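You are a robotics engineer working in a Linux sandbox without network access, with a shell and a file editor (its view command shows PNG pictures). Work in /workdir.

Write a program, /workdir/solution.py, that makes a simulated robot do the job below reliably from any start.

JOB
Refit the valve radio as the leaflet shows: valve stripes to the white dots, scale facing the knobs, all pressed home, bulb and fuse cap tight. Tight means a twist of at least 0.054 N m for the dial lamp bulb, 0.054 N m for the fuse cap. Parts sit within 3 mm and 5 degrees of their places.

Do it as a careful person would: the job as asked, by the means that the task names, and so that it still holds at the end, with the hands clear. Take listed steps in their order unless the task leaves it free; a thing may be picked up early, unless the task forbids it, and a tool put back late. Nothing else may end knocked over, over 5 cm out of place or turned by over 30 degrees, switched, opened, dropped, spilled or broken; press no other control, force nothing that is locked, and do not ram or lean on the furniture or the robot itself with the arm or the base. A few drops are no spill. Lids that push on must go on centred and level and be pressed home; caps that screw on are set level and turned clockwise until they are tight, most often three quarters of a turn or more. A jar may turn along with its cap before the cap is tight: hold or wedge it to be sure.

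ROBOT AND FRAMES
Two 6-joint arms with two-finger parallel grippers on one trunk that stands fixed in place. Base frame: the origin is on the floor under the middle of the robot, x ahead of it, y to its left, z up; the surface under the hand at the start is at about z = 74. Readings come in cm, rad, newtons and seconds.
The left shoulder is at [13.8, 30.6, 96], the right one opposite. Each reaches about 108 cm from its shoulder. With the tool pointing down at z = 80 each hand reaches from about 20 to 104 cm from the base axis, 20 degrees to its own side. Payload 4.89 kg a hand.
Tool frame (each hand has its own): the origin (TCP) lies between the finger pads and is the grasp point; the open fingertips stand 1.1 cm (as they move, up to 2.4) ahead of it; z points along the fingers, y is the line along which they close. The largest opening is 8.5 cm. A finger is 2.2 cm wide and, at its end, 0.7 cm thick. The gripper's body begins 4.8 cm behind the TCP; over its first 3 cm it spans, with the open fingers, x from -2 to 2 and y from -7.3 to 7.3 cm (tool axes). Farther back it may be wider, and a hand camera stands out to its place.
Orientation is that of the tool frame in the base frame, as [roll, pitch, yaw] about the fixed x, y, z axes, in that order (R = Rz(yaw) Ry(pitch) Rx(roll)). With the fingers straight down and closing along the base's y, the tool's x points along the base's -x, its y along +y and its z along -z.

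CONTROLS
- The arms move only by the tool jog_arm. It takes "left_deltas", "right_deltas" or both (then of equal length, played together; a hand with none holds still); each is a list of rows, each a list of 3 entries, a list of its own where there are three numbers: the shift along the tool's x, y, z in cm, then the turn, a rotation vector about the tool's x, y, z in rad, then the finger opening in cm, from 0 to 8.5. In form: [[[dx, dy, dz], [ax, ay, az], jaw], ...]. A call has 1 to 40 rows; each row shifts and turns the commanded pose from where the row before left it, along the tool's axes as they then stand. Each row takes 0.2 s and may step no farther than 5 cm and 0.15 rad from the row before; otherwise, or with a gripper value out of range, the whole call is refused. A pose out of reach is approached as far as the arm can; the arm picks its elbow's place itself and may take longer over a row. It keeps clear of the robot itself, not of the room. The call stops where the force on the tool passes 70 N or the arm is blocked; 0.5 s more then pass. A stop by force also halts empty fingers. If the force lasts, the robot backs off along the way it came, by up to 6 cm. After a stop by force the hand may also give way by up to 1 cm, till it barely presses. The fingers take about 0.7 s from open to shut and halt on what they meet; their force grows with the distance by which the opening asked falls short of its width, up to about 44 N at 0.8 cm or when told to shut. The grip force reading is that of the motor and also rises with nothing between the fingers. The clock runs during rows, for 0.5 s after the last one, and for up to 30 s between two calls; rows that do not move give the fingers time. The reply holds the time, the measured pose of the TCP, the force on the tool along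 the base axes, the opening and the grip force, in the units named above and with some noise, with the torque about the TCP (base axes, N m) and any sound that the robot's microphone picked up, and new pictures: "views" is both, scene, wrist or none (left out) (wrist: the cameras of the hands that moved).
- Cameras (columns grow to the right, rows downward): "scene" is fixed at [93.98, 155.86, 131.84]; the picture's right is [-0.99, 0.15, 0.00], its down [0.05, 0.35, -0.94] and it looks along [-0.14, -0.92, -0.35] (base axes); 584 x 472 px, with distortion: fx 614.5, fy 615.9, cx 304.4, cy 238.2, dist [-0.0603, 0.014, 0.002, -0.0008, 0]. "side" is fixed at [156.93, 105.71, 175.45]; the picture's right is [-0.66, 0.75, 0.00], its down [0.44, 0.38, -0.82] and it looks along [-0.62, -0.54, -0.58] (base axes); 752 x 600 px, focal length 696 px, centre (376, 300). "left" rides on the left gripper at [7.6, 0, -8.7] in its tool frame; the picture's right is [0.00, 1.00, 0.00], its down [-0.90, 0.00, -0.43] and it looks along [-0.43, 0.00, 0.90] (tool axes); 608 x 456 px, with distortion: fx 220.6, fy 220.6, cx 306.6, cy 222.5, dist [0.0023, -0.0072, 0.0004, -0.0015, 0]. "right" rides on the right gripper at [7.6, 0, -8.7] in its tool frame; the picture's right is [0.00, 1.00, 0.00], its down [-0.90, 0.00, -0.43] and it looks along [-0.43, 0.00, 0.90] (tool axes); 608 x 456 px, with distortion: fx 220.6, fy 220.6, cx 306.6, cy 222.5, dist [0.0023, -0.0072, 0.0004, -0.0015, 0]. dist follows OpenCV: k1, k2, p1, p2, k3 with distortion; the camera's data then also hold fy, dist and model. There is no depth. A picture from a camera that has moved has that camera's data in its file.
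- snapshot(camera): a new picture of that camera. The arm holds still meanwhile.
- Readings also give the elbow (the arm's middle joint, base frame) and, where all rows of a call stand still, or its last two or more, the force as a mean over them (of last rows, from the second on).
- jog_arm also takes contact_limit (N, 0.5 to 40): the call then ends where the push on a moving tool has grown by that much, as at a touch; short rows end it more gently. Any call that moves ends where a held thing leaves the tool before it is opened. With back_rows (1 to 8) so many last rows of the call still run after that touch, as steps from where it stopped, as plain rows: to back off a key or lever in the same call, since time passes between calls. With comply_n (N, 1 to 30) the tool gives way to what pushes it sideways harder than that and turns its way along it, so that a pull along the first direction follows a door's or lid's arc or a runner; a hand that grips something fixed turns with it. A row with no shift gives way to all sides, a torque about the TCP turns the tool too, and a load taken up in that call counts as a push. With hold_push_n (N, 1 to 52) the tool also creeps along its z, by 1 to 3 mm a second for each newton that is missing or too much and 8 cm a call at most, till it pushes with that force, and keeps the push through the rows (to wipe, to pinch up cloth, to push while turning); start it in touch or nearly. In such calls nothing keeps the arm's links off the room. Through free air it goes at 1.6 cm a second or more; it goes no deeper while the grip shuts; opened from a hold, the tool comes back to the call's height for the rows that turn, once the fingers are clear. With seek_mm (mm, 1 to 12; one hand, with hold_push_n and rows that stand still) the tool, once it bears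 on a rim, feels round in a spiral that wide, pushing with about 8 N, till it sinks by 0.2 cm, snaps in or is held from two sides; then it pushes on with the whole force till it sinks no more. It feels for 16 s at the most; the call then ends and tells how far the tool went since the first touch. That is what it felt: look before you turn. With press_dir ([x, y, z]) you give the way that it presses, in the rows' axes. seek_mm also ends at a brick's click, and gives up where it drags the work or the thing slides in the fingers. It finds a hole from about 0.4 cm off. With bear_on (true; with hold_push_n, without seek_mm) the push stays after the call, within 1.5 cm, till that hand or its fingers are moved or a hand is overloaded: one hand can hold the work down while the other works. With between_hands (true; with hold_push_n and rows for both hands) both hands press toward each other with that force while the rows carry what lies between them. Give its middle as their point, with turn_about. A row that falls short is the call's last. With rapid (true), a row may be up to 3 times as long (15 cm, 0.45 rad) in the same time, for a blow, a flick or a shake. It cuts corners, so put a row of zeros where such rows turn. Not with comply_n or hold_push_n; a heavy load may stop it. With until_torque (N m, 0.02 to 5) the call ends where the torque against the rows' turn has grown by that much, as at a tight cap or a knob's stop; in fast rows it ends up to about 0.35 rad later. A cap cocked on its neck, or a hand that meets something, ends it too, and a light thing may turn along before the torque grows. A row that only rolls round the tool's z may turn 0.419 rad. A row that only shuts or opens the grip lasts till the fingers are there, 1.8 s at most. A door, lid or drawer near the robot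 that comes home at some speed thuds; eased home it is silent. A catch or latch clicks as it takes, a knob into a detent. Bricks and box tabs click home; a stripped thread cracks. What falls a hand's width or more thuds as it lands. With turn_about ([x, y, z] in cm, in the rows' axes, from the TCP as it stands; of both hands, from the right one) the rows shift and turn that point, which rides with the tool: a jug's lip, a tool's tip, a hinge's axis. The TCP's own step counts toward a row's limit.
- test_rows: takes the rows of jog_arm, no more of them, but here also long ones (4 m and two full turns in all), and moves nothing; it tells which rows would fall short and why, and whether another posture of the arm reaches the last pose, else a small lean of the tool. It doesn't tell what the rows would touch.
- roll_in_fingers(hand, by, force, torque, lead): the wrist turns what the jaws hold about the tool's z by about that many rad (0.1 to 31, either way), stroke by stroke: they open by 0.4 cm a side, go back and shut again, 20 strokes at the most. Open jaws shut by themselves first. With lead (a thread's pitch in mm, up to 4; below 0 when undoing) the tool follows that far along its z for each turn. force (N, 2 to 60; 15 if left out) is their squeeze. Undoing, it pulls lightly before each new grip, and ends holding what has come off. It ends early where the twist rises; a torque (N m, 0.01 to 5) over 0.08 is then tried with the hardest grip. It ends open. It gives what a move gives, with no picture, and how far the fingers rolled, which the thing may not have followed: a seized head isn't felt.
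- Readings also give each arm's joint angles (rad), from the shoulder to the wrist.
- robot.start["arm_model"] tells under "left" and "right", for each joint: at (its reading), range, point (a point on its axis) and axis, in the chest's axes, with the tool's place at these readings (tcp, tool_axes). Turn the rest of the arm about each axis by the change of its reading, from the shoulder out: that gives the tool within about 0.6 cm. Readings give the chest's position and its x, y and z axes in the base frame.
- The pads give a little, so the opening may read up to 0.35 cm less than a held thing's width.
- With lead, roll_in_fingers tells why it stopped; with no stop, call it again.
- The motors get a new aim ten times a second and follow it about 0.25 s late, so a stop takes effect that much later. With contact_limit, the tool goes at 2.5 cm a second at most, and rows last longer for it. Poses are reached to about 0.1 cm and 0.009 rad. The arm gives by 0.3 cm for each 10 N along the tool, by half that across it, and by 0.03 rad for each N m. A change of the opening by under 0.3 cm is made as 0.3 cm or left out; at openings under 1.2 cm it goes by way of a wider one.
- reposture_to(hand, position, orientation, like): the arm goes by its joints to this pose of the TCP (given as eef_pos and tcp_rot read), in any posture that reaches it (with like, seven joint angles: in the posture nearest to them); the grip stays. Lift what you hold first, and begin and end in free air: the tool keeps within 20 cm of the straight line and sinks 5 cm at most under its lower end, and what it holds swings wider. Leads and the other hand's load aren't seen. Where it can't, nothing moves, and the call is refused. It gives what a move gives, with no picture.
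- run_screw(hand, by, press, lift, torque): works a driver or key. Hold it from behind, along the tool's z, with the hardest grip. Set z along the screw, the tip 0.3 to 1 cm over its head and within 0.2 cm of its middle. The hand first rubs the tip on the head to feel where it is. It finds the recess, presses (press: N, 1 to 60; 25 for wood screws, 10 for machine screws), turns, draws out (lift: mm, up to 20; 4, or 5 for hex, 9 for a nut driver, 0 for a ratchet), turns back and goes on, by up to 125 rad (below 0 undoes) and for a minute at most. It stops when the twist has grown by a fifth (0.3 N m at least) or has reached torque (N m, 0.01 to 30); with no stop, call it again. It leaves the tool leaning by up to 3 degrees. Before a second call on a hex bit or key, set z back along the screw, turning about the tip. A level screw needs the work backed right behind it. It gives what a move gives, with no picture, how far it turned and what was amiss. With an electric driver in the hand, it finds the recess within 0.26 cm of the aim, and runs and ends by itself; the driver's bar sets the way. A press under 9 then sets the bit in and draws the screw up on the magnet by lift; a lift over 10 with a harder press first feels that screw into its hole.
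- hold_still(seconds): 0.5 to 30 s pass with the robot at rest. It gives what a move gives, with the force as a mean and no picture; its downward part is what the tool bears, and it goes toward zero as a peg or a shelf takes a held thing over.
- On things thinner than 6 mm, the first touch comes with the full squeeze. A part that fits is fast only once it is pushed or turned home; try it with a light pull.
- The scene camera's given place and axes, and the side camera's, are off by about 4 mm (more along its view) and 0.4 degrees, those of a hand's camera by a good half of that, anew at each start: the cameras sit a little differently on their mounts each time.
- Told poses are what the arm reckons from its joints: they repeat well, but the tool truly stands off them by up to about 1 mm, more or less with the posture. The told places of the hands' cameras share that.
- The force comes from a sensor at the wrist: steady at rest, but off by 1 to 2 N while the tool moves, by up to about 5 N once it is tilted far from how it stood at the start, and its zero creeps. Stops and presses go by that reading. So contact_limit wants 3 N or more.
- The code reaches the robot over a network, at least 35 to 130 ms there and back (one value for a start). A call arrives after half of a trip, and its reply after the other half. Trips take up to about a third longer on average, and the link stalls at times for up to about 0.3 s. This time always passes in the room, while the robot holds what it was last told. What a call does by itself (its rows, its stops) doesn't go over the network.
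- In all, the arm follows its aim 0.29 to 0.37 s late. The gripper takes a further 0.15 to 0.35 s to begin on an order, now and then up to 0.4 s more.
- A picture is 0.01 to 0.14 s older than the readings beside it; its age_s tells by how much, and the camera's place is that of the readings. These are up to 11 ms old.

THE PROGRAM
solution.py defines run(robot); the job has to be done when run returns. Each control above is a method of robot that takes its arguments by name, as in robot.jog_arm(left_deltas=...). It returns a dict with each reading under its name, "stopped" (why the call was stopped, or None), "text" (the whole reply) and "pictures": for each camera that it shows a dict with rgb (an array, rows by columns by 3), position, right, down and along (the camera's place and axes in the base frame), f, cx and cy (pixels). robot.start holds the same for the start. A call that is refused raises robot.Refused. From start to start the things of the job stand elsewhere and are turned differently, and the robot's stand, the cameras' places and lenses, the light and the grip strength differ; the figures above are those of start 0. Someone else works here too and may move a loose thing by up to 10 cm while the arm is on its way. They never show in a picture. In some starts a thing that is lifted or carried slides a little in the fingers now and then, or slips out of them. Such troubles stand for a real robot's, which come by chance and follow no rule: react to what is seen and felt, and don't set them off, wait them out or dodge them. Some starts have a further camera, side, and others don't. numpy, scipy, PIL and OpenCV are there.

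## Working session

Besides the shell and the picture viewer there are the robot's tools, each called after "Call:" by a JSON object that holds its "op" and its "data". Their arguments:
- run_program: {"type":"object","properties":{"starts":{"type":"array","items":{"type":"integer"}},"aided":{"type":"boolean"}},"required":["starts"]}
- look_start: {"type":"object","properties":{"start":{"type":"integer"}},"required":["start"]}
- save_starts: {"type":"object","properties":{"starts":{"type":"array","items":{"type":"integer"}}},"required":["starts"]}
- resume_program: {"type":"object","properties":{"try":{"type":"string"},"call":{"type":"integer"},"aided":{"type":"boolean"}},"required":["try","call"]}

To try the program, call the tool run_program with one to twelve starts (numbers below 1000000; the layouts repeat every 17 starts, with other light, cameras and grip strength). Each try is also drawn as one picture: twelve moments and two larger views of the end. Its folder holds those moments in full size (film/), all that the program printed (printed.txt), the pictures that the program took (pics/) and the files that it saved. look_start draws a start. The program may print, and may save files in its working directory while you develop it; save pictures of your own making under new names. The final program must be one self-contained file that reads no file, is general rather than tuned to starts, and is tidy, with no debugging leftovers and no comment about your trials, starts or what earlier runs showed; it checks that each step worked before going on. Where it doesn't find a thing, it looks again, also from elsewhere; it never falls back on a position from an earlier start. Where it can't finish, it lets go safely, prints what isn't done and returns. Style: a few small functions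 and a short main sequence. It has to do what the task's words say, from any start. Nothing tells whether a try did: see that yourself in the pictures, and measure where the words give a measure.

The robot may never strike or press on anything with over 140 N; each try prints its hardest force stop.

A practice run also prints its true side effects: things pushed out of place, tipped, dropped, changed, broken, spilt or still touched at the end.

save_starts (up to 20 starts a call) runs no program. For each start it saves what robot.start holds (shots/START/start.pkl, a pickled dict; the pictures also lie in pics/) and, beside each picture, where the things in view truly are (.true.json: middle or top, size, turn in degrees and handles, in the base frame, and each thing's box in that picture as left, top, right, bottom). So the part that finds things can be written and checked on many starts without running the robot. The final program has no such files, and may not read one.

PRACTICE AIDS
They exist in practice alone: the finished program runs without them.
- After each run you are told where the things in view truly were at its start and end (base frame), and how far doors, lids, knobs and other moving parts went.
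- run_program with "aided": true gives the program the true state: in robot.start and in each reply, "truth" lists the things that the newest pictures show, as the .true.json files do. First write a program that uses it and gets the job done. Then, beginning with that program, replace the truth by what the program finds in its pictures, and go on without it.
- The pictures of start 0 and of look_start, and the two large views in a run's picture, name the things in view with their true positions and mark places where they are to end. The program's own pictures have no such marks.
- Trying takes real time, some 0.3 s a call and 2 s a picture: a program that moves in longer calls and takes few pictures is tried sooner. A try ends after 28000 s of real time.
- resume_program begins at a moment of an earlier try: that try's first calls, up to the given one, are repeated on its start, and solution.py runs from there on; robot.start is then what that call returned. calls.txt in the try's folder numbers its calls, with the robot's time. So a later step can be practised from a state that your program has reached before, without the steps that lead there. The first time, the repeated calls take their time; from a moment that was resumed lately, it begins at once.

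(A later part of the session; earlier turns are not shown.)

```bash
cd /workdir; cat src/45*.py src/50*.py src/55*.py
```

```text
# ---------------------------------------------------------------- finding parts

def lying(kind, x, y, z, yaw, roll=0.0):
    """The pose of a part that lies with its middle at (x, y, z) and its top toward yaw; at roll 0 its -y side is down."""
    dip = 0.03 if len(kind.bands) > 1 and kind.half[0] < 1.42 else 0.0
    return flat(x, y, z + 2 * dip, yaw) @ turn(Y * (np.pi / 2 + dip)) @ turn(Z * (np.pi / 2 + roll)) @ shift(z=-kind.height / 2)


def middle_of(kind, T):
    return apply(T, Z * kind.height / 2)


def is_upright(T):
    return bool(T[2, 2] > 0.9)


def lying_look(kind, z):
    """Bare metal is much like the table and counts little."""
    width, length, look = 2 * min(kind.half), kind.height, []
    coloured = [band for band in kind.bands if band[0] != METAL]
    for materials, low, high in kind.bands:
        inside = area((low + high - length) / 2, 0, max(high - low - 0.7, 0.4), max(width - 0.9, 0.4))
        look.append((materials, z, inside, 0.2 if materials == METAL else 1 / len(coloured)))
    for materials, low, high in coloured:
        look.append((materials, z, border((low + high - length) / 2, 0, high - low + 1.6, 2 * max(kind.half) + 1.4), -1 / len(coloured)))
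    return look + [("brass ochre wood", z, area(0.6 - length / 2, 0, 0.6, 1.4), 0.15 * bool(kind.pins))]


def standing_look(kind, foot):
    rounds = [(materials, round(foot + kind.height - 0.4), radius) for materials, radius in kind.top]
    rounds += [(materials, round(foot + (low + high) / 2), min(kind.half) / 2) for materials, low, high in kind.bands[:1]]
    return ([(materials, z, disc(0, 0, radius), 1 / len(rounds)) for materials, z, radius in rounds]
            + [(materials, z, disc(0, 0, max(kind.half) + 1), -1 / len(rounds)) for materials, z, _ in rounds])


def likeness(views, kind, T, solids=()):
    """How much the pictures show the part's materials where it would be. A side that hardly shows counts little."""
    ends = kind.top if is_upright(T) or not kind.bands else ()
    skins = [(materials, disc(0, 0, radius) + Z * (kind.height - 0.1), Z) for materials, radius in ends]
    for materials, low, high in kind.bands:
        normals = lathe([(0, 1)] * 4)
        skins.append((materials, normals * (*kind.half, 0) + Z * np.repeat(np.linspace(low + 0.4, high - 0.4, 4), 32)[:, None], normals))
    sums = np.full((len(skins), 2), 1e-6)
    for view in views:
        eye = apply(inverse(T), view.camera[:3, 3])
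        for row, (materials, points, normals) in zip(sums, skins):
            pixels = view.project(apply(T, points))
            weights = (dot(unit(eye - points), normals) - 0.4).clip(0) * view.shows(pixels) / len(points)
            weights *= in_sight(view, apply(T, points) + 0.2 * Z, solids)
            row += weights @ odds_of(colour_odds(view.tones(pixels)), materials), weights.sum()
    trust = (sums[:, 1] / max(len(views), 1) / 0.05).clip(0, 1)
    return float(np.prod((0.03 + 0.96 * sums[:, 0] / sums[:, 1]) ** (trust / max(trust.sum(), 1))))


def best_views(views, point, count, solids=()):
    """The views that show the point nearest and most from above."""
    cube = point + 2 * corners(*[(-1, 1)] * 3)
    near = sorted(views, key=lambda view: np.linalg.norm((view.camera[:3, 3] - point) * [1.4, 1.4, 1]))
    showing = (view for view in near if view.shows(view.project(cube)).mean() > 0.6 and in_sight(view, point[None] + 0.7 * Z, solids))
    return list(itertools.islice(showing, count))


def refit(views, kind, T, solids=(), rolling=True):
    """Refines the pose of a resting part, and rates it from 0 to 1."""
    middle = middle_of(kind, T)
    views = best_views(views, middle, 3, solids)
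    if not views:
        return T, 0.0
    centre, spins = shift(*middle), rolling and len(kind.pins) > 1 and not kind.square and not is_upright(T)
    place = lambda n, view=None: nudged(centre, n) @ inverse(centre) @ T @ turn(Z * n[3] * spins)
    turns = kind.square or not is_upright(T)
    n, share = fit_edges(views, kind.pieces, place, (1.0, 1.0, 0.3 if turns else 1e-4, 0.5), (6, 3.5, 2, 2), solids)
    return place(n), share * likeness(views, kind, place(n), solids)


def is_missing(view, kind, T, solids=()):
    """Whether the picture shows neither the part's colours nor its edges at T, though it should."""
    if not best_views([view], middle_of(kind, T), 1, solids) or 0.3 < likeness([view], kind, T, solids) < 1:
        return False
    return fit_flat([view], kind.pieces, T, (3, 2), solids, (0.05, 0.05, 0.01))[1] < 0.4


def guesses(chart, kind, floor, has_room):
    """Rough poses of the part wherever the chart looks like it. floor(points) gives the level that a part rests on there."""
    levels = floor(plane_points(np.eye(4), chart.xs, chart.ys))
    flat_ones, upright_ones = [], []
    for level in np.unique(levels[np.isfinite(levels)]):
        allowed, weight = levels == level, 1.0 if level == TABLE_Z else 0.75
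        for half, roll in {kind.half[0]: np.pi / 2, kind.half[1]: 0.0}.items() if kind.bands else ():
            look, roll = lying_look(kind, round(2 * (level + (1.4 if kind.square else 1) * half)) / 2), roll if kind.square else 0.6
            flat_ones += [(weight * score, lying(kind, x, y, level + half, yaw, roll))
                          for score, x, y, yaw in chart.match(look, compass(24), 10, 2.5, allowed)]
        if min(kind.half) > 0.9:
            upright_ones += [(score, shift(x, y, level)) for score, x, y, _ in chart.match(standing_look(kind, level), [0], 4, 2.5, allowed)]
    best = lambda found: [T for score, T in sorted(found, key=lambda item: -item[0]) if score > 0.15 and has_room(T)]
    return best(flat_ones)[:6] + best(upright_ones)[:2 if kind.bands else 4]


def swung(kind, T, angle):
    """The pose turned about the upright through the middle of the part's first band."""
    centre = shift(*apply(T, Z * sum(kind.bands[0][1:]) / 2))
    return centre @ turn(Z * angle) @ inverse(centre) @ T


def turned_round(kind, T):
    """The other poses that have nearly the same coloured body."""
    if is_upright(T):
        return [T @ turn(Z * a) for a in (0.4, 0.8, 1.2, 1.6, 2.0, 2.4, 2.8)[:7 if kind.symmetry == 2 else 3]] if kind.square and kind.pins else []
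    if not kind.bands or len(kind.bands) > 1 and kind.bands[1][0] != METAL:
        return []
    return [swung(kind, T, a) for a in compass(2 if kind.bands[0][2] > 5 else 16 if kind.height > 5 else 8)[1:]]


def taper(views, T):
    """Above zero if the lying bulb's glass looks narrower toward its top than toward its base."""
    points = plane_points(aimed(apply(T, 1.9 * Z), Z, T[:3, 2]), np.linspace(-1.5, 1.5, 61), np.linspace(-1, 1, 41))
    amber = [odds_of(colour_odds(view.tones(view.project(points))), "amber gold ochre") for view in views]
    return -sum(cv2.moments(odds)["nu12"] for odds in amber)


def best_fit(views, kind, T, solids=()):
    """The best refined (pose, rating) among T and its turned forms. Where both ends look alike, pins or taper decide."""
    views = best_views(views, middle_of(kind, T), 3, solids)
    if likeness(views, kind, T, solids) < 0.2:
        return T, 0.0
    T, rating = max((refit(views, kind, other, solids) for other in [T] + turned_round(kind, T)), key=lambda fit: fit[1])
    T, rating = max((T, rating), refit(views, kind, T, solids), key=lambda fit: fit[1])
    if kind.symmetry > 1 and not is_upright(T):
        pins = lambda T: max(pin_edges(views, kind, T @ turn(Z * roll)) for roll in ((0,) if kind.square else compass(12)[:6]))
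        T = max(T, refit(views, kind, swung(kind, T, np.pi), solids)[0], key=pins)
    if kind is KINDS["bulb"] and not is_upright(T) and taper(views, T) < 0:
        T = swung(kind, T, np.pi)
    return T, rating


def stripe_roll(views, T, solids=()):
    """The turn about a valve's axis that brings its -y side to the white stripe, or None if no view shows the stripe."""
    angles = compass(180)
    normals = np.stack([np.sin(angles), -np.cos(angles), 0 * angles], -1)
    points = 1.43 * normals + np.array([1.7, 2.0, 2.3, 2.6])[:, None, None] * Z
    best = (0.25, None)
    for view in views:
        pixels, rays = view.project(apply(T, points)), unit(apply(inverse(T), view.camera[:3, 3]) - points)
        facing = dot(rays, normals)
        seen = (facing > 0.2) & (facing < 0.93) & view.shows(pixels) & in_sight(view, apply(T, points).reshape(-1, 3), solids).reshape(facing.shape)
        tones = view.tones(pixels)
        light = cv2.blur(tones[..., 0] - abs(tones[..., 1:]).sum(-1) / 2, (3, 1))
        ridge = (light - np.maximum(np.roll(light, 6, 1), np.roll(light, -6, 1))) * seen
        ridge = np.sort(ridge, 0)[:3].mean(0)
        best = max(best, (ridge.max(), angles[ridge.argmax()]), key=lambda item: item[0])
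    return best[1]


def pin_edges(views, kind, T):
    """How much more of the pins' outline lies on edges than chance would have it."""
    score = 0.0
    for view in views:
        points, normals = outline(view, kind.pieces, T, 1.5)
        on_pins = (points[:, 2] < PIN - 0.1) & (np.hypot(*points[:, :2].T) < 1.1)
        pixels = view.project(apply(T, points[on_pins]))
        edges, weights = nearest_edges(view, pixels, normals[on_pins], 2)
        score += (weights * np.exp(-dot(edges - pixels, normals[on_pins]) ** 2) - 0.35).sum()
    return score


def pin_roll(views, kind, T):
    """The turn about a round part's axis at which its pins meet the most edges, or None if they hardly show."""
    found = []
    for roll in compass(24)[:24 // kind.symmetry]:
        place = lambda n, view=None: T @ flat(n[0], n[1], 0, roll + n[2])
        n = fit_edges(views, kind.pieces[:1] + kind.pieces[-len(kind.pins):], place, (0.05, 0.05, 0.2), (3, 2))[0]
        found.append((pin_edges(views, kind, place(n)), roll + n[2]))
    score, roll = max(found)
    return roll if score > 2 else None


# ---------------------------------------------------------------- what the hand must keep clear of

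HOVER = 6.0


def block(T, x, y, z, rounding=0.0):
    """A box with these spans in the frame T, its upright edges rounded."""
    spans = np.array([x, y, z], float)
    return T @ shift(*spans.mean(1)), np.ptp(spans, axis=1) / 2, rounding


def post(T, x, y, radius, top):
    return block(T, (x - radius, x + radius), (y - radius, y + radius), (0, top), radius)


def slab(T, width, depth):
    """A flat thing that rests on the table and has its top's middle at T."""
    return block(T, (-width / 2, width / 2), (-depth / 2, depth / 2), (TABLE_Z - 2 - T[2, 3], 0))


def body(kind, T):
    x, y = np.maximum(kind.half, 1.42) if len(kind.bands) > 1 else kind.half
    return block(T, (-x, x), (-y, y), (0, kind.height), 0 if kind.square else x)


def deck_solids(deck):
    return ([slab(deck, 35, 22.5), block(deck, (-16.2, -10.1), (1.9, 8.5), (0, 5.1)), post(deck, *FUSE_HOLDER, 1.0, 2.0),
             post(deck, *LAMP_HOLDER, 0.7, 2.1)] + [post(deck, *shaft, 0.7, 1.4) for shaft in SHAFTS]
            + [post(deck, VALVE_X[name], VALVE_Y, 1.75, 1.0) for name in ("mixer", "amplifier")]
            + [block(deck, (x - 0.55, x + 0.55), (9.25, 10.75), (0, 4.4)) for x in (-6.8, 12.8)])


def distances(solids, points, reach=8.0):
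    """The signed distance from each point to the nearest solid; right only up to reach."""
    cloud = np.ascontiguousarray(points.reshape(-1, 3).T, np.float32)
    nearest = np.minimum(cloud[2] - TABLE_Z, reach)
    low, high = cloud.min(1, initial=1e3) - reach, cloud.max(1, initial=-1e3) + reach
    for T, half, rounding in solids:
        extent = abs(T[:3, :3]) @ half
        if (T[:3, 3] + extent > low).all() and (T[:3, 3] - extent < high).all():
            local = inverse(T).astype(np.float32)
            x, y, z = abs(local[:3, :3] @ cloud + local[:3, 3:]) - np.float32(half - (rounding, rounding, 0))[:, None]
            side = np.sqrt(x.clip(0) ** 2 + y.clip(0) ** 2) + np.maximum(x, y).clip(None, 0) - np.float32(rounding)
            nearest = np.minimum(nearest, np.sqrt(side.clip(0) ** 2 + z.clip(0) ** 2) + np.maximum(side, z).clip(None, 0))
    return nearest.reshape(points.shape[:-1])


def finger_balls(opening):
    """Rows of x, y, z and radius in the tool frame that cover the two fingers' ends."""
    y, tip = opening / 2, fingertip(opening)
    points = np.r_[corners((-1.1, 1.1), (y, y + 0.72), tip - np.array([0, 0.5, 1.1, 1.9, 2.8, 3.7])),
                   corners((0,), (y, y + 0.72), (tip,)), corners((-0.8, 0.8), (y + 1.38,), tip - np.array([0.6, 1.2, 2.0, 3.0]))]
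    return np.c_[np.r_[points, points * [1, -1, 1]], np.full(2 * len(points), 0.06)]


def hand_balls(opening):
    """The same for the rest of the gripper, with a margin."""
    y, tip = opening / 2, fingertip(opening)
    links = [(x, *place, 1.05) for x, start, end in ((1.05, (y + 0.75, tip - 4.5), (1.4, -8.4)), (0.5, (y + 2.55, tip - 5.1), (6.1, -7.4)))
             for place in np.linspace(start, end, 4)]
    half = np.array(links + [(0.5, 2.0, -7.6, 1.7), (0.5, 0, -7.6, 1.7), (0, 4.0, -9.5, 2.2)])
    return np.concatenate([half * (a, b, 1, 1) for a in (1, -1) for b in (1, -1)]
                          + [[(8.4, 0, -10.2, 2.8), (5, 0, -11.3, 2.3), (-3.6, 0, -10.2, 2.6), (0, 0, -11.8, 4.3), (0, 0, -15.5, 4.6),
                              (0, 0, -19.5, 5.2)]])


def gripper_balls(opening):
    return np.r_[finger_balls(opening), hand_balls(opening)]


def part_balls(kind, T):
    """Balls that cover a part at T."""
    radius = min(kind.half) * (1.4 if kind.square else 1.1) + 0.2
    along = lambda low, high: np.linspace(low, high, int((high - low) / 1.5) + 2)
    across = along(-kind.half[0], kind.half[0]) if kind.half[0] > radius else (0,)
    centres = corners(across, (0,), along(min(radius, kind.height / 2), max(kind.height - radius, kind.height / 2)))
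    return np.c_[apply(T, centres), np.full(len(centres), radius)]


def clearance(solids, tools, balls):
    """For a stack of tool poses, how far the balls stay from the solids."""
    centres = balls[:, :3] @ tools[:, :3, :3].transpose(0, 2, 1) + tools[:, None, :3, 3]
    return (distances(solids, centres) - balls[:, 3]).min(1)


def arm_clearance(solids, side, tools):
    """The same for the arm's links, whose room counts less; below zero also where a pose is out of reach."""
    joints, reachable = backward(side, tools)
    elbow, end, first, second = forward(side, joints)[1]
    beside = elbow + first - end
    links = ((shoulder(side) + first - end, beside, 8.6, (0.7, 0.85)), (elbow, beside, 8.6, (0.3, 1.0, 1.4)),
             (elbow, end, 4.6, (0.3, 0.42, 0.54, 0.66, 0.77)), (elbow, end, 6.2, (0.87, 1.03)),
             (end, first, 4.6, (-0.2, 0.3, 0.65, 1.0)), (first, second, 4.6, (-0.15, 0.5, 1.1)), (second, tools[:, :3, 3], 4.6, (-0.1,)))
    centres, radii = zip(*[(A + (B - A) * share, radius) for A, B, radius, shares in links for share in shares])
    return np.where(reachable, 0.4 * (distances(solids, np.stack(centres, 1), 12) - radii).min(1), -1.0)


def way_out(tools):
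    """The steepest way up along which the pads slide off what is between them."""
    return unit(Z - tools[..., :3, 1] * tools[..., 2, 1, None])


def backed_off(tools, distance):
    moved = tools.copy()
    moved[..., :3, 3] += way_out(tools) * distance
    return moved


def corner_clearance(solids, tools, opening):
    """How far the solids' sharp top corners, which may fit between the balls, stay from the fingers."""
    points = np.concatenate([apply(T, patch(0, 0, 2 * x, 2 * y) + z * Z) for T, (x, y, z), rounding in solids if not rounding])
    local = (points - tools[:, None, :3, 3]) @ tools[:, :3, :3]
    local[..., 1] = abs(local[..., 1])
    inner = shift(0, opening / 2, 400 + fingertip(opening))
    finger = [block(inner, (-1.1, 1.1), (0, 0.72), (-3.7, 0)), block(inner, (-0.8, 0.8), (0, 1.38), (-3.7, -0.6))]
    return distances(finger, local + 400 * Z).min(1) - 0.1


def approach_clearance(solids, side, tools, opening):
    """The least clearance on the way down to each pose."""
    if not len(tools):
        return np.zeros(0)
    least = np.minimum(arm_clearance(solids, side, tools), arm_clearance(solids, side, backed_off(tools, HOVER)))
    for distance in (0, 0.8, 2.0, 4.0, HOVER):
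        clear = least > -0.2
        if not clear.any():
            break
        moved = backed_off(tools[clear], distance)
        least[clear] = np.minimum(least[clear], clearance(solids, moved, gripper_balls(opening)))
        if distance < 1:
            least[clear] = np.minimum(least[clear], corner_clearance(solids, moved, opening))
    return least


# ---------------------------------------------------------------- choosing grasps

@dataclass(eq=False)
class Part:
    name: str
    place: tuple  # on the deck
    home: float  # the height of its foot over the deck once it is in
    depth: float  # how far it goes down from where a miss would stop it
    free: float  # how far above home it is clear of its seat
    touch: float  # the force, in N, that tells of a miss
    pressed: bool = True  # whether it has to be pressed home
    T: np.ndarray = None  # its pose, while it is found and not in the hand
    rating: float = 0.0  # how well the pictures bore that pose out
    roll_known: bool = False
    screwed: float = 0.0  # how far it has been turned in its thread
    tried: tuple = ()  # the tool poses that were used on it
    cleared: tuple = ()  # the parts that were moved out of its way
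    fitted: bool = False

    @property
    def kind(self):
        return KINDS[self.name]

    @property
    def middle(self):
        return middle_of(self.kind, self.T)


@dataclass(eq=False)
class Grasp:
    hold: np.ndarray  # the tool's pose in the part's frame
    width: float
    slack: float  # room on each side while the fingers come and go
    cost: float
    firm: bool  # good for pushing the part home
    goal: np.ndarray = None  # where the part is to go
    origin: np.ndarray = None  # the tool's pose when the part was taken


def contact_heights(kind, axis, hold):
    """The heights on the part, 0.1 apart, at which the pads bear on it."""
    tip = fingertip(kind.widths[axis])
    across = np.arange(0.1 - min(kind.half[1 - axis], 1.5), min(kind.half[1 - axis], 1.5), 0.2) if kind.square else (-0.2, 0, 0.2)
    along = np.arange(*kind.grip, 0.1)
    x, _, ahead = apply(inverse(hold), corners(across, (0,), along)).T
    return along[((abs(x) < 1.1) & (ahead < tip) & (ahead > tip - 3.7)).reshape(-1, len(along)).sum(0) >= 3]


@functools.lru_cache(None)
def holds(kind, axis):
    """Tool poses that close along y on the part's width along that axis, with their cost, firmness and family.

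    A valve's base is good enough for moving it about."""
    width, found = kind.widths[axis], []
    base = kind.bands[0][2] if len(kind.bands) > 1 else 0.0
    wanted = min(2.6, 0.8 * (kind.grip[1] - max(kind.grip[0], base + 0.3)))
    for tilt, camera in itertools.product((0, 15, 30, 40, 50, 60, 75, 90, 110, 130, 145), (0, 1)):
        places = itertools.product(np.linspace(*kind.grip, 11 if base else 7), (-1.3, -1.0, -0.6, -0.3, 0.0, 0.25, 0.45, 0.7, 1.1, 1.9))
        for z, depth in places if tilt else [(z, 0) for z in np.arange(*kind.grip, 0.2)]:
            hold = shift(z=z) @ turn(Y * np.radians(tilt)) @ turn(X * np.pi) @ turn(Z * np.pi * camera) @ shift(z=depth - fingertip(width))
            heights, lowest = contact_heights(kind, axis, hold), apply(hold, finger_balls(width)[:, :3])[:, 2].min()
            length, on_base = 0.1 * len(heights), (heights < base + 0.25).any()
            cost = 3 * max(0, 1 - length / wanted) - 0.1 * length + 0.8 * min(tilt / 57, 1.6) ** 2 + 0.03 * lowest + 0.1 * abs(hold[0, 3])
            if length > 0.45:
                found.append((hold, cost + 1.5 * on_base, length > 0.55 * wanted and tilt <= 60 and not on_base,
                              1000 * tilt + 100 * camera + int(12 * lowest / kind.height + 20)))
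    columns = [np.array(column) for column in zip(*found)]
    palm = hand_balls(width)
    free = clearance([body(kind, shift(z=100))], shift(z=100) @ columns[0], palm[abs(palm[:, 1]) < 1]) > 0
    return [column[free] for column in columns]


@functools.lru_cache(None)
def end_holds(kind):
    """The same for pinching the part from end to end, which is only good for laying it down elsewhere."""
    found = [(aimed(Z * kind.height / 2, -X, Y * camera) @ shift(side, 0, depth - fingertip(kind.height)), 4 - depth + abs(side), False, camera)
             for camera, side, depth in itertools.product((1, -1), (0, 0.4, -0.4), (0.3, 0.6, 0.9))]
    return [np.array(column) for column in zip(*found)]


def rolls(part):
    """The turns about the part's axis at which the fingers may close on it, each with the axis along which they close."""
    kind, up = part.kind, np.arctan2(part.T[2, 1], part.T[2, 0])
    if kind.square:
        found = [(0, 1), (np.pi, 1)] + [(np.pi / 2, 0), (-np.pi / 2, 0)] * (kind.half[0] < 4)
    else:
        found = [(roll, 1) for roll in (compass(24) if is_upright(part.T) else up + np.radians((0, -10, 10, -20, 20)))]
    if kind.pins and kind.height < 7.5 and not is_upright(part.T):
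        found += [(up + lean, 2) for lean in np.radians((0, -15, 15, -30, 30, -42, 42, -54, 54))]
    return found


def strain(joints):
    """A cost for postures near the ends of the elbow's and the wrist's ranges."""
    bend, roll = joints[:, 2], abs(joints[:, 5])
    return 2 * (0.6 - bend).clip(0) + 8 * (bend - 2.48).clip(0) + 0.05 * roll ** 2 + 5 * (roll - 2.7).clip(0)


def staleness(part, tools):
    """A cost for tool poses like those used on the part before, so that a failed attempt isn't just repeated."""
    return sum(2.5 * (np.linalg.norm(tools[:, :3, 3] - T[:3, 3], axis=1) < 1.0) * (tools[:, :3, 2] @ T[:3, 2] > 0.97) for T in part.tried)


def grasps(solids, side, part):
    """The ways to take the part where it is."""
    found = []
    for roll, axis in rolls(part):
        stack, costs, firm, family = holds(part.kind, axis) if axis < 2 else end_holds(part.kind)
        stack, width = turn(Z * roll) @ stack, part.kind.widths[axis]
        tools = part.T @ stack
        joints, usable = backward(side, tools)
        costs = costs + strain(joints) / 2 + (tools[:, 2, 1] / 0.35) ** 2 + staleness(part, tools)
        usable &= (tools[:, 2, 2] < -0.45) & (abs(tools[:, 2, 1]) < 0.4) & (joints[:, 2] < 2.6)
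        usable[usable] = clearance(solids, tools[usable], finger_balls(width)[::6]) > 0
        left, best = np.flatnonzero(usable), {}
        for slack, penalty in ((0.7, 0.0), (0.4, 0.3), (0.2, 1.2)):
            room = approach_clearance(solids, side, tools[left], width + 2 * slack)
            for i, free in zip(left[room > 0], room[room > 0]):
                cost = costs[i] + penalty + 4 * max(0, 0.2 - free)
                if family[i] not in best or cost < best[family[i]].cost:
                    best[family[i]] = Grasp(stack[i], width, slack, cost, firm[i])
            left = left[room < 0.1]
        found += best.values()
    return found


def pairings(solids, side, part, options, goals, goal_costs=0.0):
    """The grasps, each with a goal at which the hand has room to let go, the best first."""
    if not options or not len(goals):
        return
    tools = (np.array(goals)[None] @ np.array([grasp.hold for grasp in options])[:, None]).reshape(-1, 4, 4)
    joints, reachable = backward(side, tools)
    costs = (np.array([grasp.cost for grasp in options])[:, None] + goal_costs + np.zeros(len(goals))).ravel()
    costs += strain(joints) + staleness(part, tools)
    widths = np.repeat([grasp.width for grasp in options], len(goals))
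    order = np.argsort(costs)
    order, weighed = order[(reachable & (tools[:, 2, 2] < -0.45))[order]], 0
    for batch in np.array_split(order, len(order) // 300 + 1):
        room = np.full(len(batch), -1.0)
        for width in set(widths[batch]):
            chosen = (widths[batch] == width) & (clearance(solids, tools[batch], finger_balls(width)[::6]) > 0)
            room[chosen] = approach_clearance(solids, side, tools[batch[chosen]], width + 0.8)
            weighed += max(chosen.sum(), 30)
        totals = costs[batch] + 2 * (0.5 - room).clip(0)
        for k in np.argsort(totals):
            if room[k] > 0:
                yield replace(options[batch[k] // len(goals)], goal=goals[batch[k] % len(goals)], cost=totals[k])
        if weighed > 6000:
            break
```

```bash
cd /workdir; cat src/60*.py src/65*.py
```

```text
# ---------------------------------------------------------------- what is known about the bench

def leaflet_parts():
    """The parts in the leaflet's order."""
    plugged = lambda name, place, free=1.65: Part(name, place, -1.25, 1.25, free, 8)
    return ([plugged("aerial", (-15.0, 9.5), 5.6), Part("scale", (3.0, 10.0), 0.0, 4.3, 4.8, 2.2)]
            + [plugged("coil can", PLATES[1]), plugged("coil can", PLATES[2]), plugged("capacitor", PLATES[0])]
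            + [Part("bulb", LAMP_HOLDER, 2.0, 0.8, 0.8, 2.5, False)]
            + [plugged(name, (VALVE_X[name], VALVE_Y)) for name in ("detector", "output", "rectifier", "mixer", "amplifier")]
            + [Part("screening can", (VALVE_X[name], VALVE_Y), 0.05, 1.0, 6.6, 8) for name in ("mixer", "amplifier")]
            + [Part("fuse", FUSE_HOLDER, 0.2, 1.8, 2.3, 2.5, False), plugged("plug", (-7.5, -8.0))]
            + [Part("fuse cap", FUSE_HOLDER, 1.9, 1.5, 2.0, 2.5, False)] + [Part("knob", shaft, 0.4, 1.35, 1.7, 10) for shaft in SHAFTS])


FIXTURES = {"deck": (DECK_LOOK, DECK_MARKS, DECK_Z, 35.0, 22.5), "rack": (RACK_LOOK, RACK_MARKS, RACK_Z, 18.0, 30.0),
            "tray": (TRAY_LOOK, TRAY_MARKS, TRAY_Z, 18.0, 30.0), "spare": (SPARE_LOOK, SPARE_MARKS, TRAY_Z, 15.0, 28.0),
            "leaflet": (LEAFLET_LOOK, LEAFLET_MARKS, TABLE_Z, 42.0, 0.1)}


class Bench:
    """The poses of the fixtures (the spare tray belongs to another job), of the parts and of what the hand carries."""

    def __init__(self, hand):
        self.hand, self.parts, self.frames = hand, leaflet_parts(), {}
        self.bystanders, self.mirages, self.surveys, self.rim, self.scores = [], [], 0, None, {}
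        self.load, self.grasp = None, None

    def solids(self, *without):
        found = self.bystanders + [body(part.kind, part.T) for part in self.parts if part.T is not None and part not in without]
        for name, T in self.frames.items():
            if name == "leaflet":
                found.append(block(T @ LEAFLET_SHEET, (-21.5, 21.5), (0, 30.5), (-3, 0.5)))
            else:
                found += deck_solids(T) if name == "deck" else [slab(T, *FIXTURES[name][3:])]
        return found

    def is_holding(self):
        left = "left the tool" in self.hand.stopped
        return self.load is not None and not left and self.hand.opening > max(self.grasp.width - 0.35, self.grasp.width / 2)

    def covers(self, name, points, margin=0.0):
        local = abs(apply(inverse(self.frames[name]), points))
        return (local[..., 0] < FIXTURES[name][3] / 2 + margin) & (local[..., 1] < FIXTURES[name][4] / 2 + margin)

    def floor(self, points):
        """The level on which a part would rest at each point; not a number where none can be."""
        levels = np.where(np.any([self.covers(name, points, 24) for name in ("deck", "rack", "tray")], 0), TABLE_Z, np.nan)
        for name in set(self.frames) - {"leaflet"}:
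            levels[self.covers(name, points)] = np.nan if name == "spare" else FIXTURES[name][2]
        if "leaflet" in self.frames:
            local = apply(inverse(self.frames["leaflet"]), points)
            levels[(abs(local[..., 0]) < 21) & (local[..., 1] > 0) & (local[..., 1] < 30)] = np.nan
        return levels

    def on_table(self, point):
        """Whether the point lies among the things that the table was seen to bear, or just beside a fixture."""
        local = (np.r_[self.rim[:, 0], [point[:2]]] @ self.frames["deck"][:2, :2]).T
        among = all(row[:-1].min() <= row[-1] <= row[:-1].max() for row in local)
        return among or any(self.covers(name, point, 2.5) for name in self.frames)

    def free_spots(self, part):
        """A few points, on the table and on the rack, with room to lay a part down."""
        grid = apply(self.frames["deck"], area(0, 0, 80, 80, 1.5))
        grid = grid[[cv2.pointPolygonTest(self.rim, tuple(point), True) > 2 for point in grid[:, :2].tolist()]] * (1, 1, 0) + TABLE_Z * Z
        room = distances(self.solids(part), grid + 8 * Z, 20).clip(0, 8) / 4 + self.elbow_room(part, grid)
        room -= 0.3 * (np.linalg.norm((grid - shoulder(self.hand.side))[:, :2], axis=1) - 80).clip(0)
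        spots = []
        for point in grid[np.argsort(-room)][:np.sum(room > 5)]:
            if len(spots) < 4 and all(np.linalg.norm(point - spot) > 7 for spot in spots):
                spots.append(point)
        return spots + [apply(self.frames["rack"], RACK_FLAT)]

    def elbow_room(self, part, points):
        return distances([(shift(z=50) @ T, half, rounding) for T, half, rounding in self.solids(part)], points + 51.5 * Z, 8)

    def stands(self, part):
        """The poses in which the trays hold such a part."""
        rack, tray = self.frames["rack"], self.frames["tray"]
        places = {"knob": KNOB_PLACES, "screening can": CAN_PLACES, "fuse cap": [CAP_PLACE]}.get(part.name, [])
        holes = [AERIAL_HOLE] if part.name == "aerial" else RACK_HOLES + [PLUG_HOLE] * (part.name == "plug") if part.kind.pins else []
        sunk = {"fuse": [shift(*FUSE_PLACE, -1.4)], "bulb": [shift(*BULB_HOLE, -0.9)],
                "scale": [flat(*SCALE_PLACE, 0, -np.pi / 2)]}.get(part.name, [])
        return [rack @ shift(*hole, -PIN) for hole in holes] + [tray @ T for T in sunk + [shift(*place, 0) for place in places]]

    def seats(self, part):
        return [self.frames["deck"] @ flat(*part.place, part.home, roll) for roll in compass(part.kind.symmetry or 24)]

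    def has_room(self, part, T, squeeze=0.8):
        """Whether the part could be at T without lying in the other things, its support aside."""
        radius = min(part.kind.half)
        axis = apply(T, np.outer(np.linspace(min(PIN + radius, part.kind.height / 2), part.kind.height - radius, 5), Z))
        return distances(self.solids(part), axis + Z * (1.5 * is_upright(T) + max(0, 0.2 - squeeze))).min() > radius - squeeze

    def balance(self, views):
        """Takes the white balance from the table round the fixtures, where it is a little shaded."""
        points = np.concatenate([apply(self.frames[name], border(0, 0, *np.add(FIXTURES[name][3:], margin)))
                                 for name in ("deck", "rack", "tray") for margin in (6, 9)]) * (1, 1, 0) + TABLE_Z * Z
        self.hand.grey = 1.1 * bench_grey(views, points[self.floor(points) == TABLE_Z])

    def find_fixtures(self, chart, names):
        """Tells whether all of them are known afterwards."""
        points = plane_points(np.eye(4), chart.xs, chart.ys)
        for name in names:
            look, marks, z = FIXTURES[name][:3]
            allowed = ~np.any([self.covers(other, points, 5) for other in set(self.frames) - {name}] + [points[..., 2] > 0], 0)
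            if name == "spare":
                allowed &= self.covers("rack", points, 20)
            score, x, y, yaw = chart.match(look, compass(90), allowed=allowed)[0]
            T, share = fit_flat(chart.views, marks, flat(x, y, z, yaw))
            self.scores[name] = score, share
            if score > (0.35 if name in ("leaflet", "spare") else 0.55):
                self.frames[name] = T
        return set(names) <= set(self.frames)

    def find_bystanders(self, chart):
        """Whatever stands on the spare tray."""
        if "spare" in self.frames:
            points = plane_points(np.eye(4), chart.xs, chart.ys)
            taken = (chart.odds(TRAY_Z + 1, "wood") < 0.4) & self.covers("spare", points, -2.0)
            for contour in cv2.findContours(taken.astype(np.uint8), cv2.RETR_EXTERNAL, cv2.CHAIN_APPROX_NONE)[0]:
                middle, size, angle = cv2.minAreaRect(points[contour[:, 0, 1], contour[:, 0, 0], :2].astype(np.float32))
                x, y = np.array(size) / 2 + 0.3
                if len(contour) > 8:
                    self.bystanders.append(block(flat(*middle, TRAY_Z, np.radians(angle)), (-x, x), (-y, y), (0, 6), 0.7 * min(x, y)))

    def track(self, view):
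        """Brings the near fixtures' poses in line with a new picture."""
        solids = self.solids()
        if self.load:
            solids.append(body(self.load.kind, view.tool @ inverse(self.grasp.hold)))
        for name in set(self.frames) - {"leaflet"}:
            if self.covers(name, view.tool[:3, 3], 7):
                T, share = fit_flat([view], FIXTURES[name][1], self.frames[name], (5, 3, 2, 2), solids, (0.1, 0.1, 0.004))
                if share > 0.5:
                    for part in self.parts:
                        if part.fitted and name == "deck":
                            part.T = T @ inverse(self.frames[name]) @ part.T
                    self.frames[name] = T

    def find_parts(self, parts, chart, least):
        """Looks for the parts where they are expected, and for the rest all over the chart. The surest finds count first."""
        near = lambda T: T is not None and chart.xs[0] < T[0, 3] < chart.xs[-1] and chart.ys[0] < T[1, 3] < chart.ys[-1]
        before = {part: part.T for part in parts}
        for part in parts:
            part.T = None
        for guessing, limit in ((False, 0.45), (True, least)):
            found = []
            for part in {part.name: part for part in parts if part.T is None}.values():
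                expected = [(before[twin], twin.rating) for twin in parts if twin.name == part.name and near(before[twin])]
                poses = [T for T in self.stands(part) if near(T)] + [T for T, _ in expected]
                if guessing:
                    poses += guesses(chart, part.kind, self.floor, lambda T: self.has_room(part, T, 1.2))
                found += self.ratings(part, chart.views, poses, expected)
            for rating, name, T in sorted(found, key=lambda item: -item[0] * 0.7 ** self.doubts(*item[1:])):
                part = next((part for part in parts if part.name == name and part.T is None), None)
                if part and rating > limit and self.has_room(part, T):
                    part.T, part.rating = T, rating
        for part, T in before.items():
            part.roll_known &= T is not None and part.T is not None and is_upright(T) and gap(T, part.T)[0] < 0.5
            if part.roll_known and not part.kind.square:
                part.T = part.T @ turn(Z * yaw_of(inverse(part.T) @ T))

    def ratings(self, part, views, poses, expected):
        """(rating, name, refined pose) for each pose. Poses that parts seldom take count less, and expected ones more."""
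        found, solids = [], self.solids(part)
        for T, rating in (best_fit(views, part.kind, T, solids) for T in poses if self.has_room(part, T, 1.2)):
            if not any(gap(T, stand)[0] < 0.7 for stand in self.stands(part)):
                rating *= 0.95 if not is_upright(T) and self.floor(middle_of(part.kind, T)) == TABLE_Z else 0.8
            trust = max([0.2] + [trust for other, trust in expected if gap(T, other)[0] < 0.5 and T[:3, 2] @ other[:3, 2] > 0.98])
            found.append((min(1.0, rating * (1 + 0.8 * (trust - 0.2))), part.name, T))
        return found

    def doubts(self, name, T):
        """How often a close look did not bear out such a part there."""
        return sum(name == other and gap(T, place)[0] < 3 for other, place in self.mirages)


# ---------------------------------------------------------------- getting about and looking

def swing(side, A, B, step=4.5):
    """Poses from A (left out) to B with all joints turning evenly."""
    start, end = backward(side, np.array([A, B]))[0]
    along = lambda count: list(forward(side, np.linspace(start, end, count + 1))[0])
    rough = along(12)
    distance, angle = np.max([gap(P, Q) for P, Q in zip(rough, rough[1:])], 0)
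    return along(int(12.5 * max(distance / step, angle * 32 / step)) + 1)[1:-1] + [B]


def raised(side, T, height):
    """T lifted to at least this height, and drawn toward the shoulder as far as the arm's reach demands."""
    inward = unit((shoulder(side) - T[:3, 3]) * (1, 1, 0))
    poses = np.array([shift(*max(0, height - T[2, 3]) * (Z + slope * inward)) @ T for slope in (0, 0.15, 0.3, 0.5, 0.8, 1.2, 2.0)])
    return poses[backward(side, poses)[1].argmax()]


def travel(bench, goal):
    """Moves the hand to the goal by the lowest way that leaves it and its load some room, or else by the roomiest."""
    hand, solids, ways = bench.hand, bench.solids(), []
    balls = gripper_balls(hand.opening if bench.load else hand.jaw)
    if bench.load:
        balls = np.r_[balls, part_balls(bench.load.kind, inverse(bench.grasp.hold))]
    near = bench.load or gap(hand.tool, goal)[0] < 3
    for height in (0, 86, 90, 94, 98, 103, 110, 118) if near else (TALL + 2, 91, 94, 98, 103, 110, 118):
        A, B = raised(hand.side, hand.tool, height), raised(hand.side, goal, height)
        legs = lambda step: [between(hand.tool, A, step), swing(hand.side, A, B, step), between(B, goal, step)]
        path = np.array([hand.tool] + sum(legs(1.5), []))
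        room = np.minimum(clearance(solids, path, balls), arm_clearance(solids, hand.side, path))
        run = 0.2 * np.r_[0, np.cumsum(np.linalg.norm(np.diff(path[:, :2, 3], axis=0), axis=1))]
        lack = (np.minimum(1.2, np.minimum(room[0] + run, room[-1] + run[-1] - run) - 0.15) - room).max()
        if lack <= 0 or room.min() > 0:
            ways.append((lack, [T for leg in legs(4.5) for T in leg + leg[-1:] * (len(leg) > 1)]))
        if lack <= 0:
            break
    if not ways:
        raise Trouble("there is no clear way for the arm")
    if not hand.play(min(ways, key=lambda way: way[0])[1]):
        raise Trouble(f"the arm was stopped on its way ({hand.stopped})")


def look_at(bench, point, offset):
    """Takes a picture of the point from about point + offset."""
    hand, eye = bench.hand, point + offset
    outward = unit((eye - shoulder(hand.side)) * (1, 1, 0))
    choices = list(itertools.product((0, 2, 4, 7, 11, 16, 22), (0, 2, 5, 9), np.radians((0, 20, 35, 50)), compass(12)))
    tools = np.array([shift(*eye - back * outward + up * Z) @ turn(np.cross(outward, Z) * tilt) @ turn(Z * yaw) @ turn(X * np.pi)
                      for back, up, tilt, yaw in choices]) @ shift(*-CAMERA[:3, 3])
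    x, y, z = (inverse(tools @ CAMERA) @ np.r_[point, 1])[:, :3].T
    joints = backward(hand.side, np.r_[tools, [hand.tool]])[0]
    costs = (np.array([back + 0.7 * up for back, up, _, _ in choices]) + 5 * np.hypot(x / z, y / z + 0.25)
             + 1.2 * abs(joints[:-1] - joints[-1]).max(1))
    usable = (abs(x) < 0.6 * z) & (y > -0.6 * z) & (y < 0.05 * z) & (arm_clearance(bench.solids(), hand.side, tools) > 1.1)
    usable[usable] = clearance(bench.solids() + [slab(shift(z=TALL - 1.5), 400, 400)], tools[usable], gripper_balls(8.5)) > 1.5
    if not usable.any():
        raise Trouble("the camera can't get there")
    hand.jaw = 8.5
    travel(bench, tools[np.flatnonzero(usable)[costs[usable].argmin()]])
    return hand.look()


def look_down(hand, x, y, facing=X):
    """Takes a picture from so high up that nothing on the bench is in the way."""
    goal = aimed((x, y, 116), -Z, -facing)
    hand.line(shift(z=max(0, 116 - hand.tool[2, 3])) @ hand.tool)
    hand.play(swing(hand.side, hand.tool, goal) + [goal])
    return hand.look()


def overview(hands):
    """Finds the fixtures, and gives the bench with the arm that is nearer to the rack. The other arm is put aside."""
    bench, views = Bench(hands[0]), []
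    for spots in (((48, 32), (78, 36)), ((60, 60), (70, 15))):
        views += [look_down(hand, x, y * hand.side) for hand in sorted(hands, key=lambda hand: abs(hand.tool[1, 3])) for x, y in spots]
        for hand in hands:
            hand.grey = 0.93 * bench_grey([view for view in views if view.hand is hand], area(70, 30 * hand.side, 50, 60, 1.0) + TABLE_Z * Z)
        if bench.find_fixtures(Chart(views, (70, 0), 85, 0.5), ("deck", "rack", "tray")):
            break
    else:
        raise Trouble("the radio and its trays are not all in sight")
    bench.hand, idle = sorted(hands, key=lambda hand: np.linalg.norm(bench.frames["rack"][:3, 3] - shoulder(hand.side)))
    idle.play(swing(idle.side, idle.tool, aimed((28, 48 * idle.side, 115), -Z, -X)))
    views, middle = [view for view in views if view.hand is bench.hand], bench.frames["deck"][:3, 3]
    for angles in ((0.9, -0.9), (1.8, -1.8)):
        views += [look_down(bench.hand, *middle[:2], heading(angle)) for angle in angles]
        bench.balance(views)
        if bench.find_fixtures(Chart(views, middle, 60, 0.5), ("leaflet",)):
            return bench
    raise Trouble("the leaflet is not in sight")


def calibrate(bench):
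    """Finds how the camera sits on the hand, from three differently turned looks at the deck."""
    hand, deck, views = bench.hand, bench.frames["deck"], []
    inward = unit((shoulder(hand.side) - deck[:3, 3]) * (1, 1, 0))
    for yaw in (-1.7, 0, 1.7):
        tools = np.array([aimed(deck[:3, 3] + inward * back + Z * (13 + back), -Z, apply(turn(Z * yaw), inward)) for back in range(0, 20, 2)])
        room = np.minimum(clearance(bench.solids(), tools, gripper_balls(8.5)) - 1.2, arm_clearance(bench.solids(), hand.side, tools))
        travel(bench, tools[np.argmax(room > 1.2)])
        views.append(hand.look())
    mount = lambda n: shift(*n[3:6]) @ turn(n[6:9])
    place = lambda n, view: view.told @ inverse(mount(n)) @ inverse(view.told) @ nudged(deck, n)
    n, share = fit_edges(views, DECK_MARKS, place, (1, 1, 0.3, 0.3, 0.3, 0.3, 0.005, 0.005, 0.005), (14, 10, 7, 4, 2.5, 2, 2))
    if share < 0.7:
        raise Trouble("the deck does not show clearly enough to measure the camera by it")
    hand.mount, bench.frames["deck"] = mount(n), nudged(deck, n)


def survey(bench):
    """Looks all round the fixtures, each time from other places, and finds the loose parts."""
    spots = ([("tray", *spot) for spot in ((13, -8), (13, 14), (-12, 18), (-4, -4), (-22, -16))]
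             + [("rack", x, y * way) for x, way in ((26, 1), (9, -1), (-9, 1)) for y in (-15, 0, 15)])
    offset = (30, 24, 35)[bench.surveys % 3] * Z + min(bench.surveys, 1) * 5 * heading(2.4 * bench.surveys)
    views = [look_at(bench, apply(bench.frames[name], (x, y + 2, 0)), offset) for name, x, y in spots]
    bench.balance(views)
    chart = Chart(views, bench.frames["deck"][:3, 3], 60, 1 / 3)
    if not bench.surveys:
        bench.find_fixtures(chart, ("rack", "tray", "spare"))
        bench.find_bystanders(chart)
    bench.surveys += 1
    loose = {part: part.T for part in bench.parts if not part.fitted and part is not bench.load}
    bench.find_parts(list(loose), chart, 0.25)
    for part, T in loose.items():
        if part.T is None and T is not None and bench.has_room(part, T):
            part.T = T
    feet = [apply(T, patch(0, 0, *FIXTURES[name][3:])) for name, T in bench.frames.items()]
    bench.rim = cv2.convexHull(np.float32(np.vstack(feet + [part.middle for part in bench.parts if part.T is not None])[:, :2]))


def find_stripe(bench, part, views):
    """Looks at a standing valve from the sides till its stripe shows."""
    side = -part.T[:3, 1] if part.roll_known else unit((shoulder(bench.hand.side) - part.middle) * (1, 1, 0))
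    for angle in (0, 1.9, -1.9, np.pi):
        views.append(look_at(bench, part.middle, Z * 15 + 12 * apply(turn(Z * angle), side)))
        part.T = refit(views, part.kind, part.T, bench.solids(part))[0]
        roll = stripe_roll(views[2:], part.T, bench.solids(part))
        part.T, part.roll_known = part.T @ turn(Z * (roll or 0)), roll is not None
        if part.roll_known:
            return


def inspect(bench, part):
    """Finds the part's pose, and those of its neighbours, from close by; gives the pictures."""
    for _ in range(4):
        if part.T is None:
            survey(bench)
            continue
        expected, middle = part.T, part.middle
        across = np.cross(Z, unit((middle - shoulder(bench.hand.side)) * (1, 1, 0)))
        views = [look_at(bench, middle, 20 * Z + side * across) for side in (-5.5, 5.5)]
        bench.track(views[1])
        bench.find_parts([part], Chart(views, middle, 16, 0.25), max(0.3, 0.42 - 0.04 * bench.doubts(part.name, expected)))
        if part.T is not None and np.linalg.norm(part.middle - middle) < 2.5:
            break
        bench.mirages.append((part.name, expected))
    else:
        raise Trouble("it does not show clearly")
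    for other in bench.parts:
        if other.T is not None and other is not part and not other.fitted and np.linalg.norm(other.middle - part.middle) < 11:
            T, rating = best_fit(views, other.kind, other.T, bench.solids(other))
            other.T = T if rating > 0.45 and not is_upright(T) else other.T
    if part.kind.square or not part.kind.symmetry:
        part.roll_known = True
    elif is_upright(part.T) and part.kind.symmetry == 1:
        find_stripe(bench, part, views)
    elif not is_upright(part.T):
        roll = pin_roll(views, part.kind, part.T) if part.kind.symmetry == 2 else None
        part.T, part.roll_known = part.T @ turn(Z * (roll or 0)), roll is not None
    return views
```

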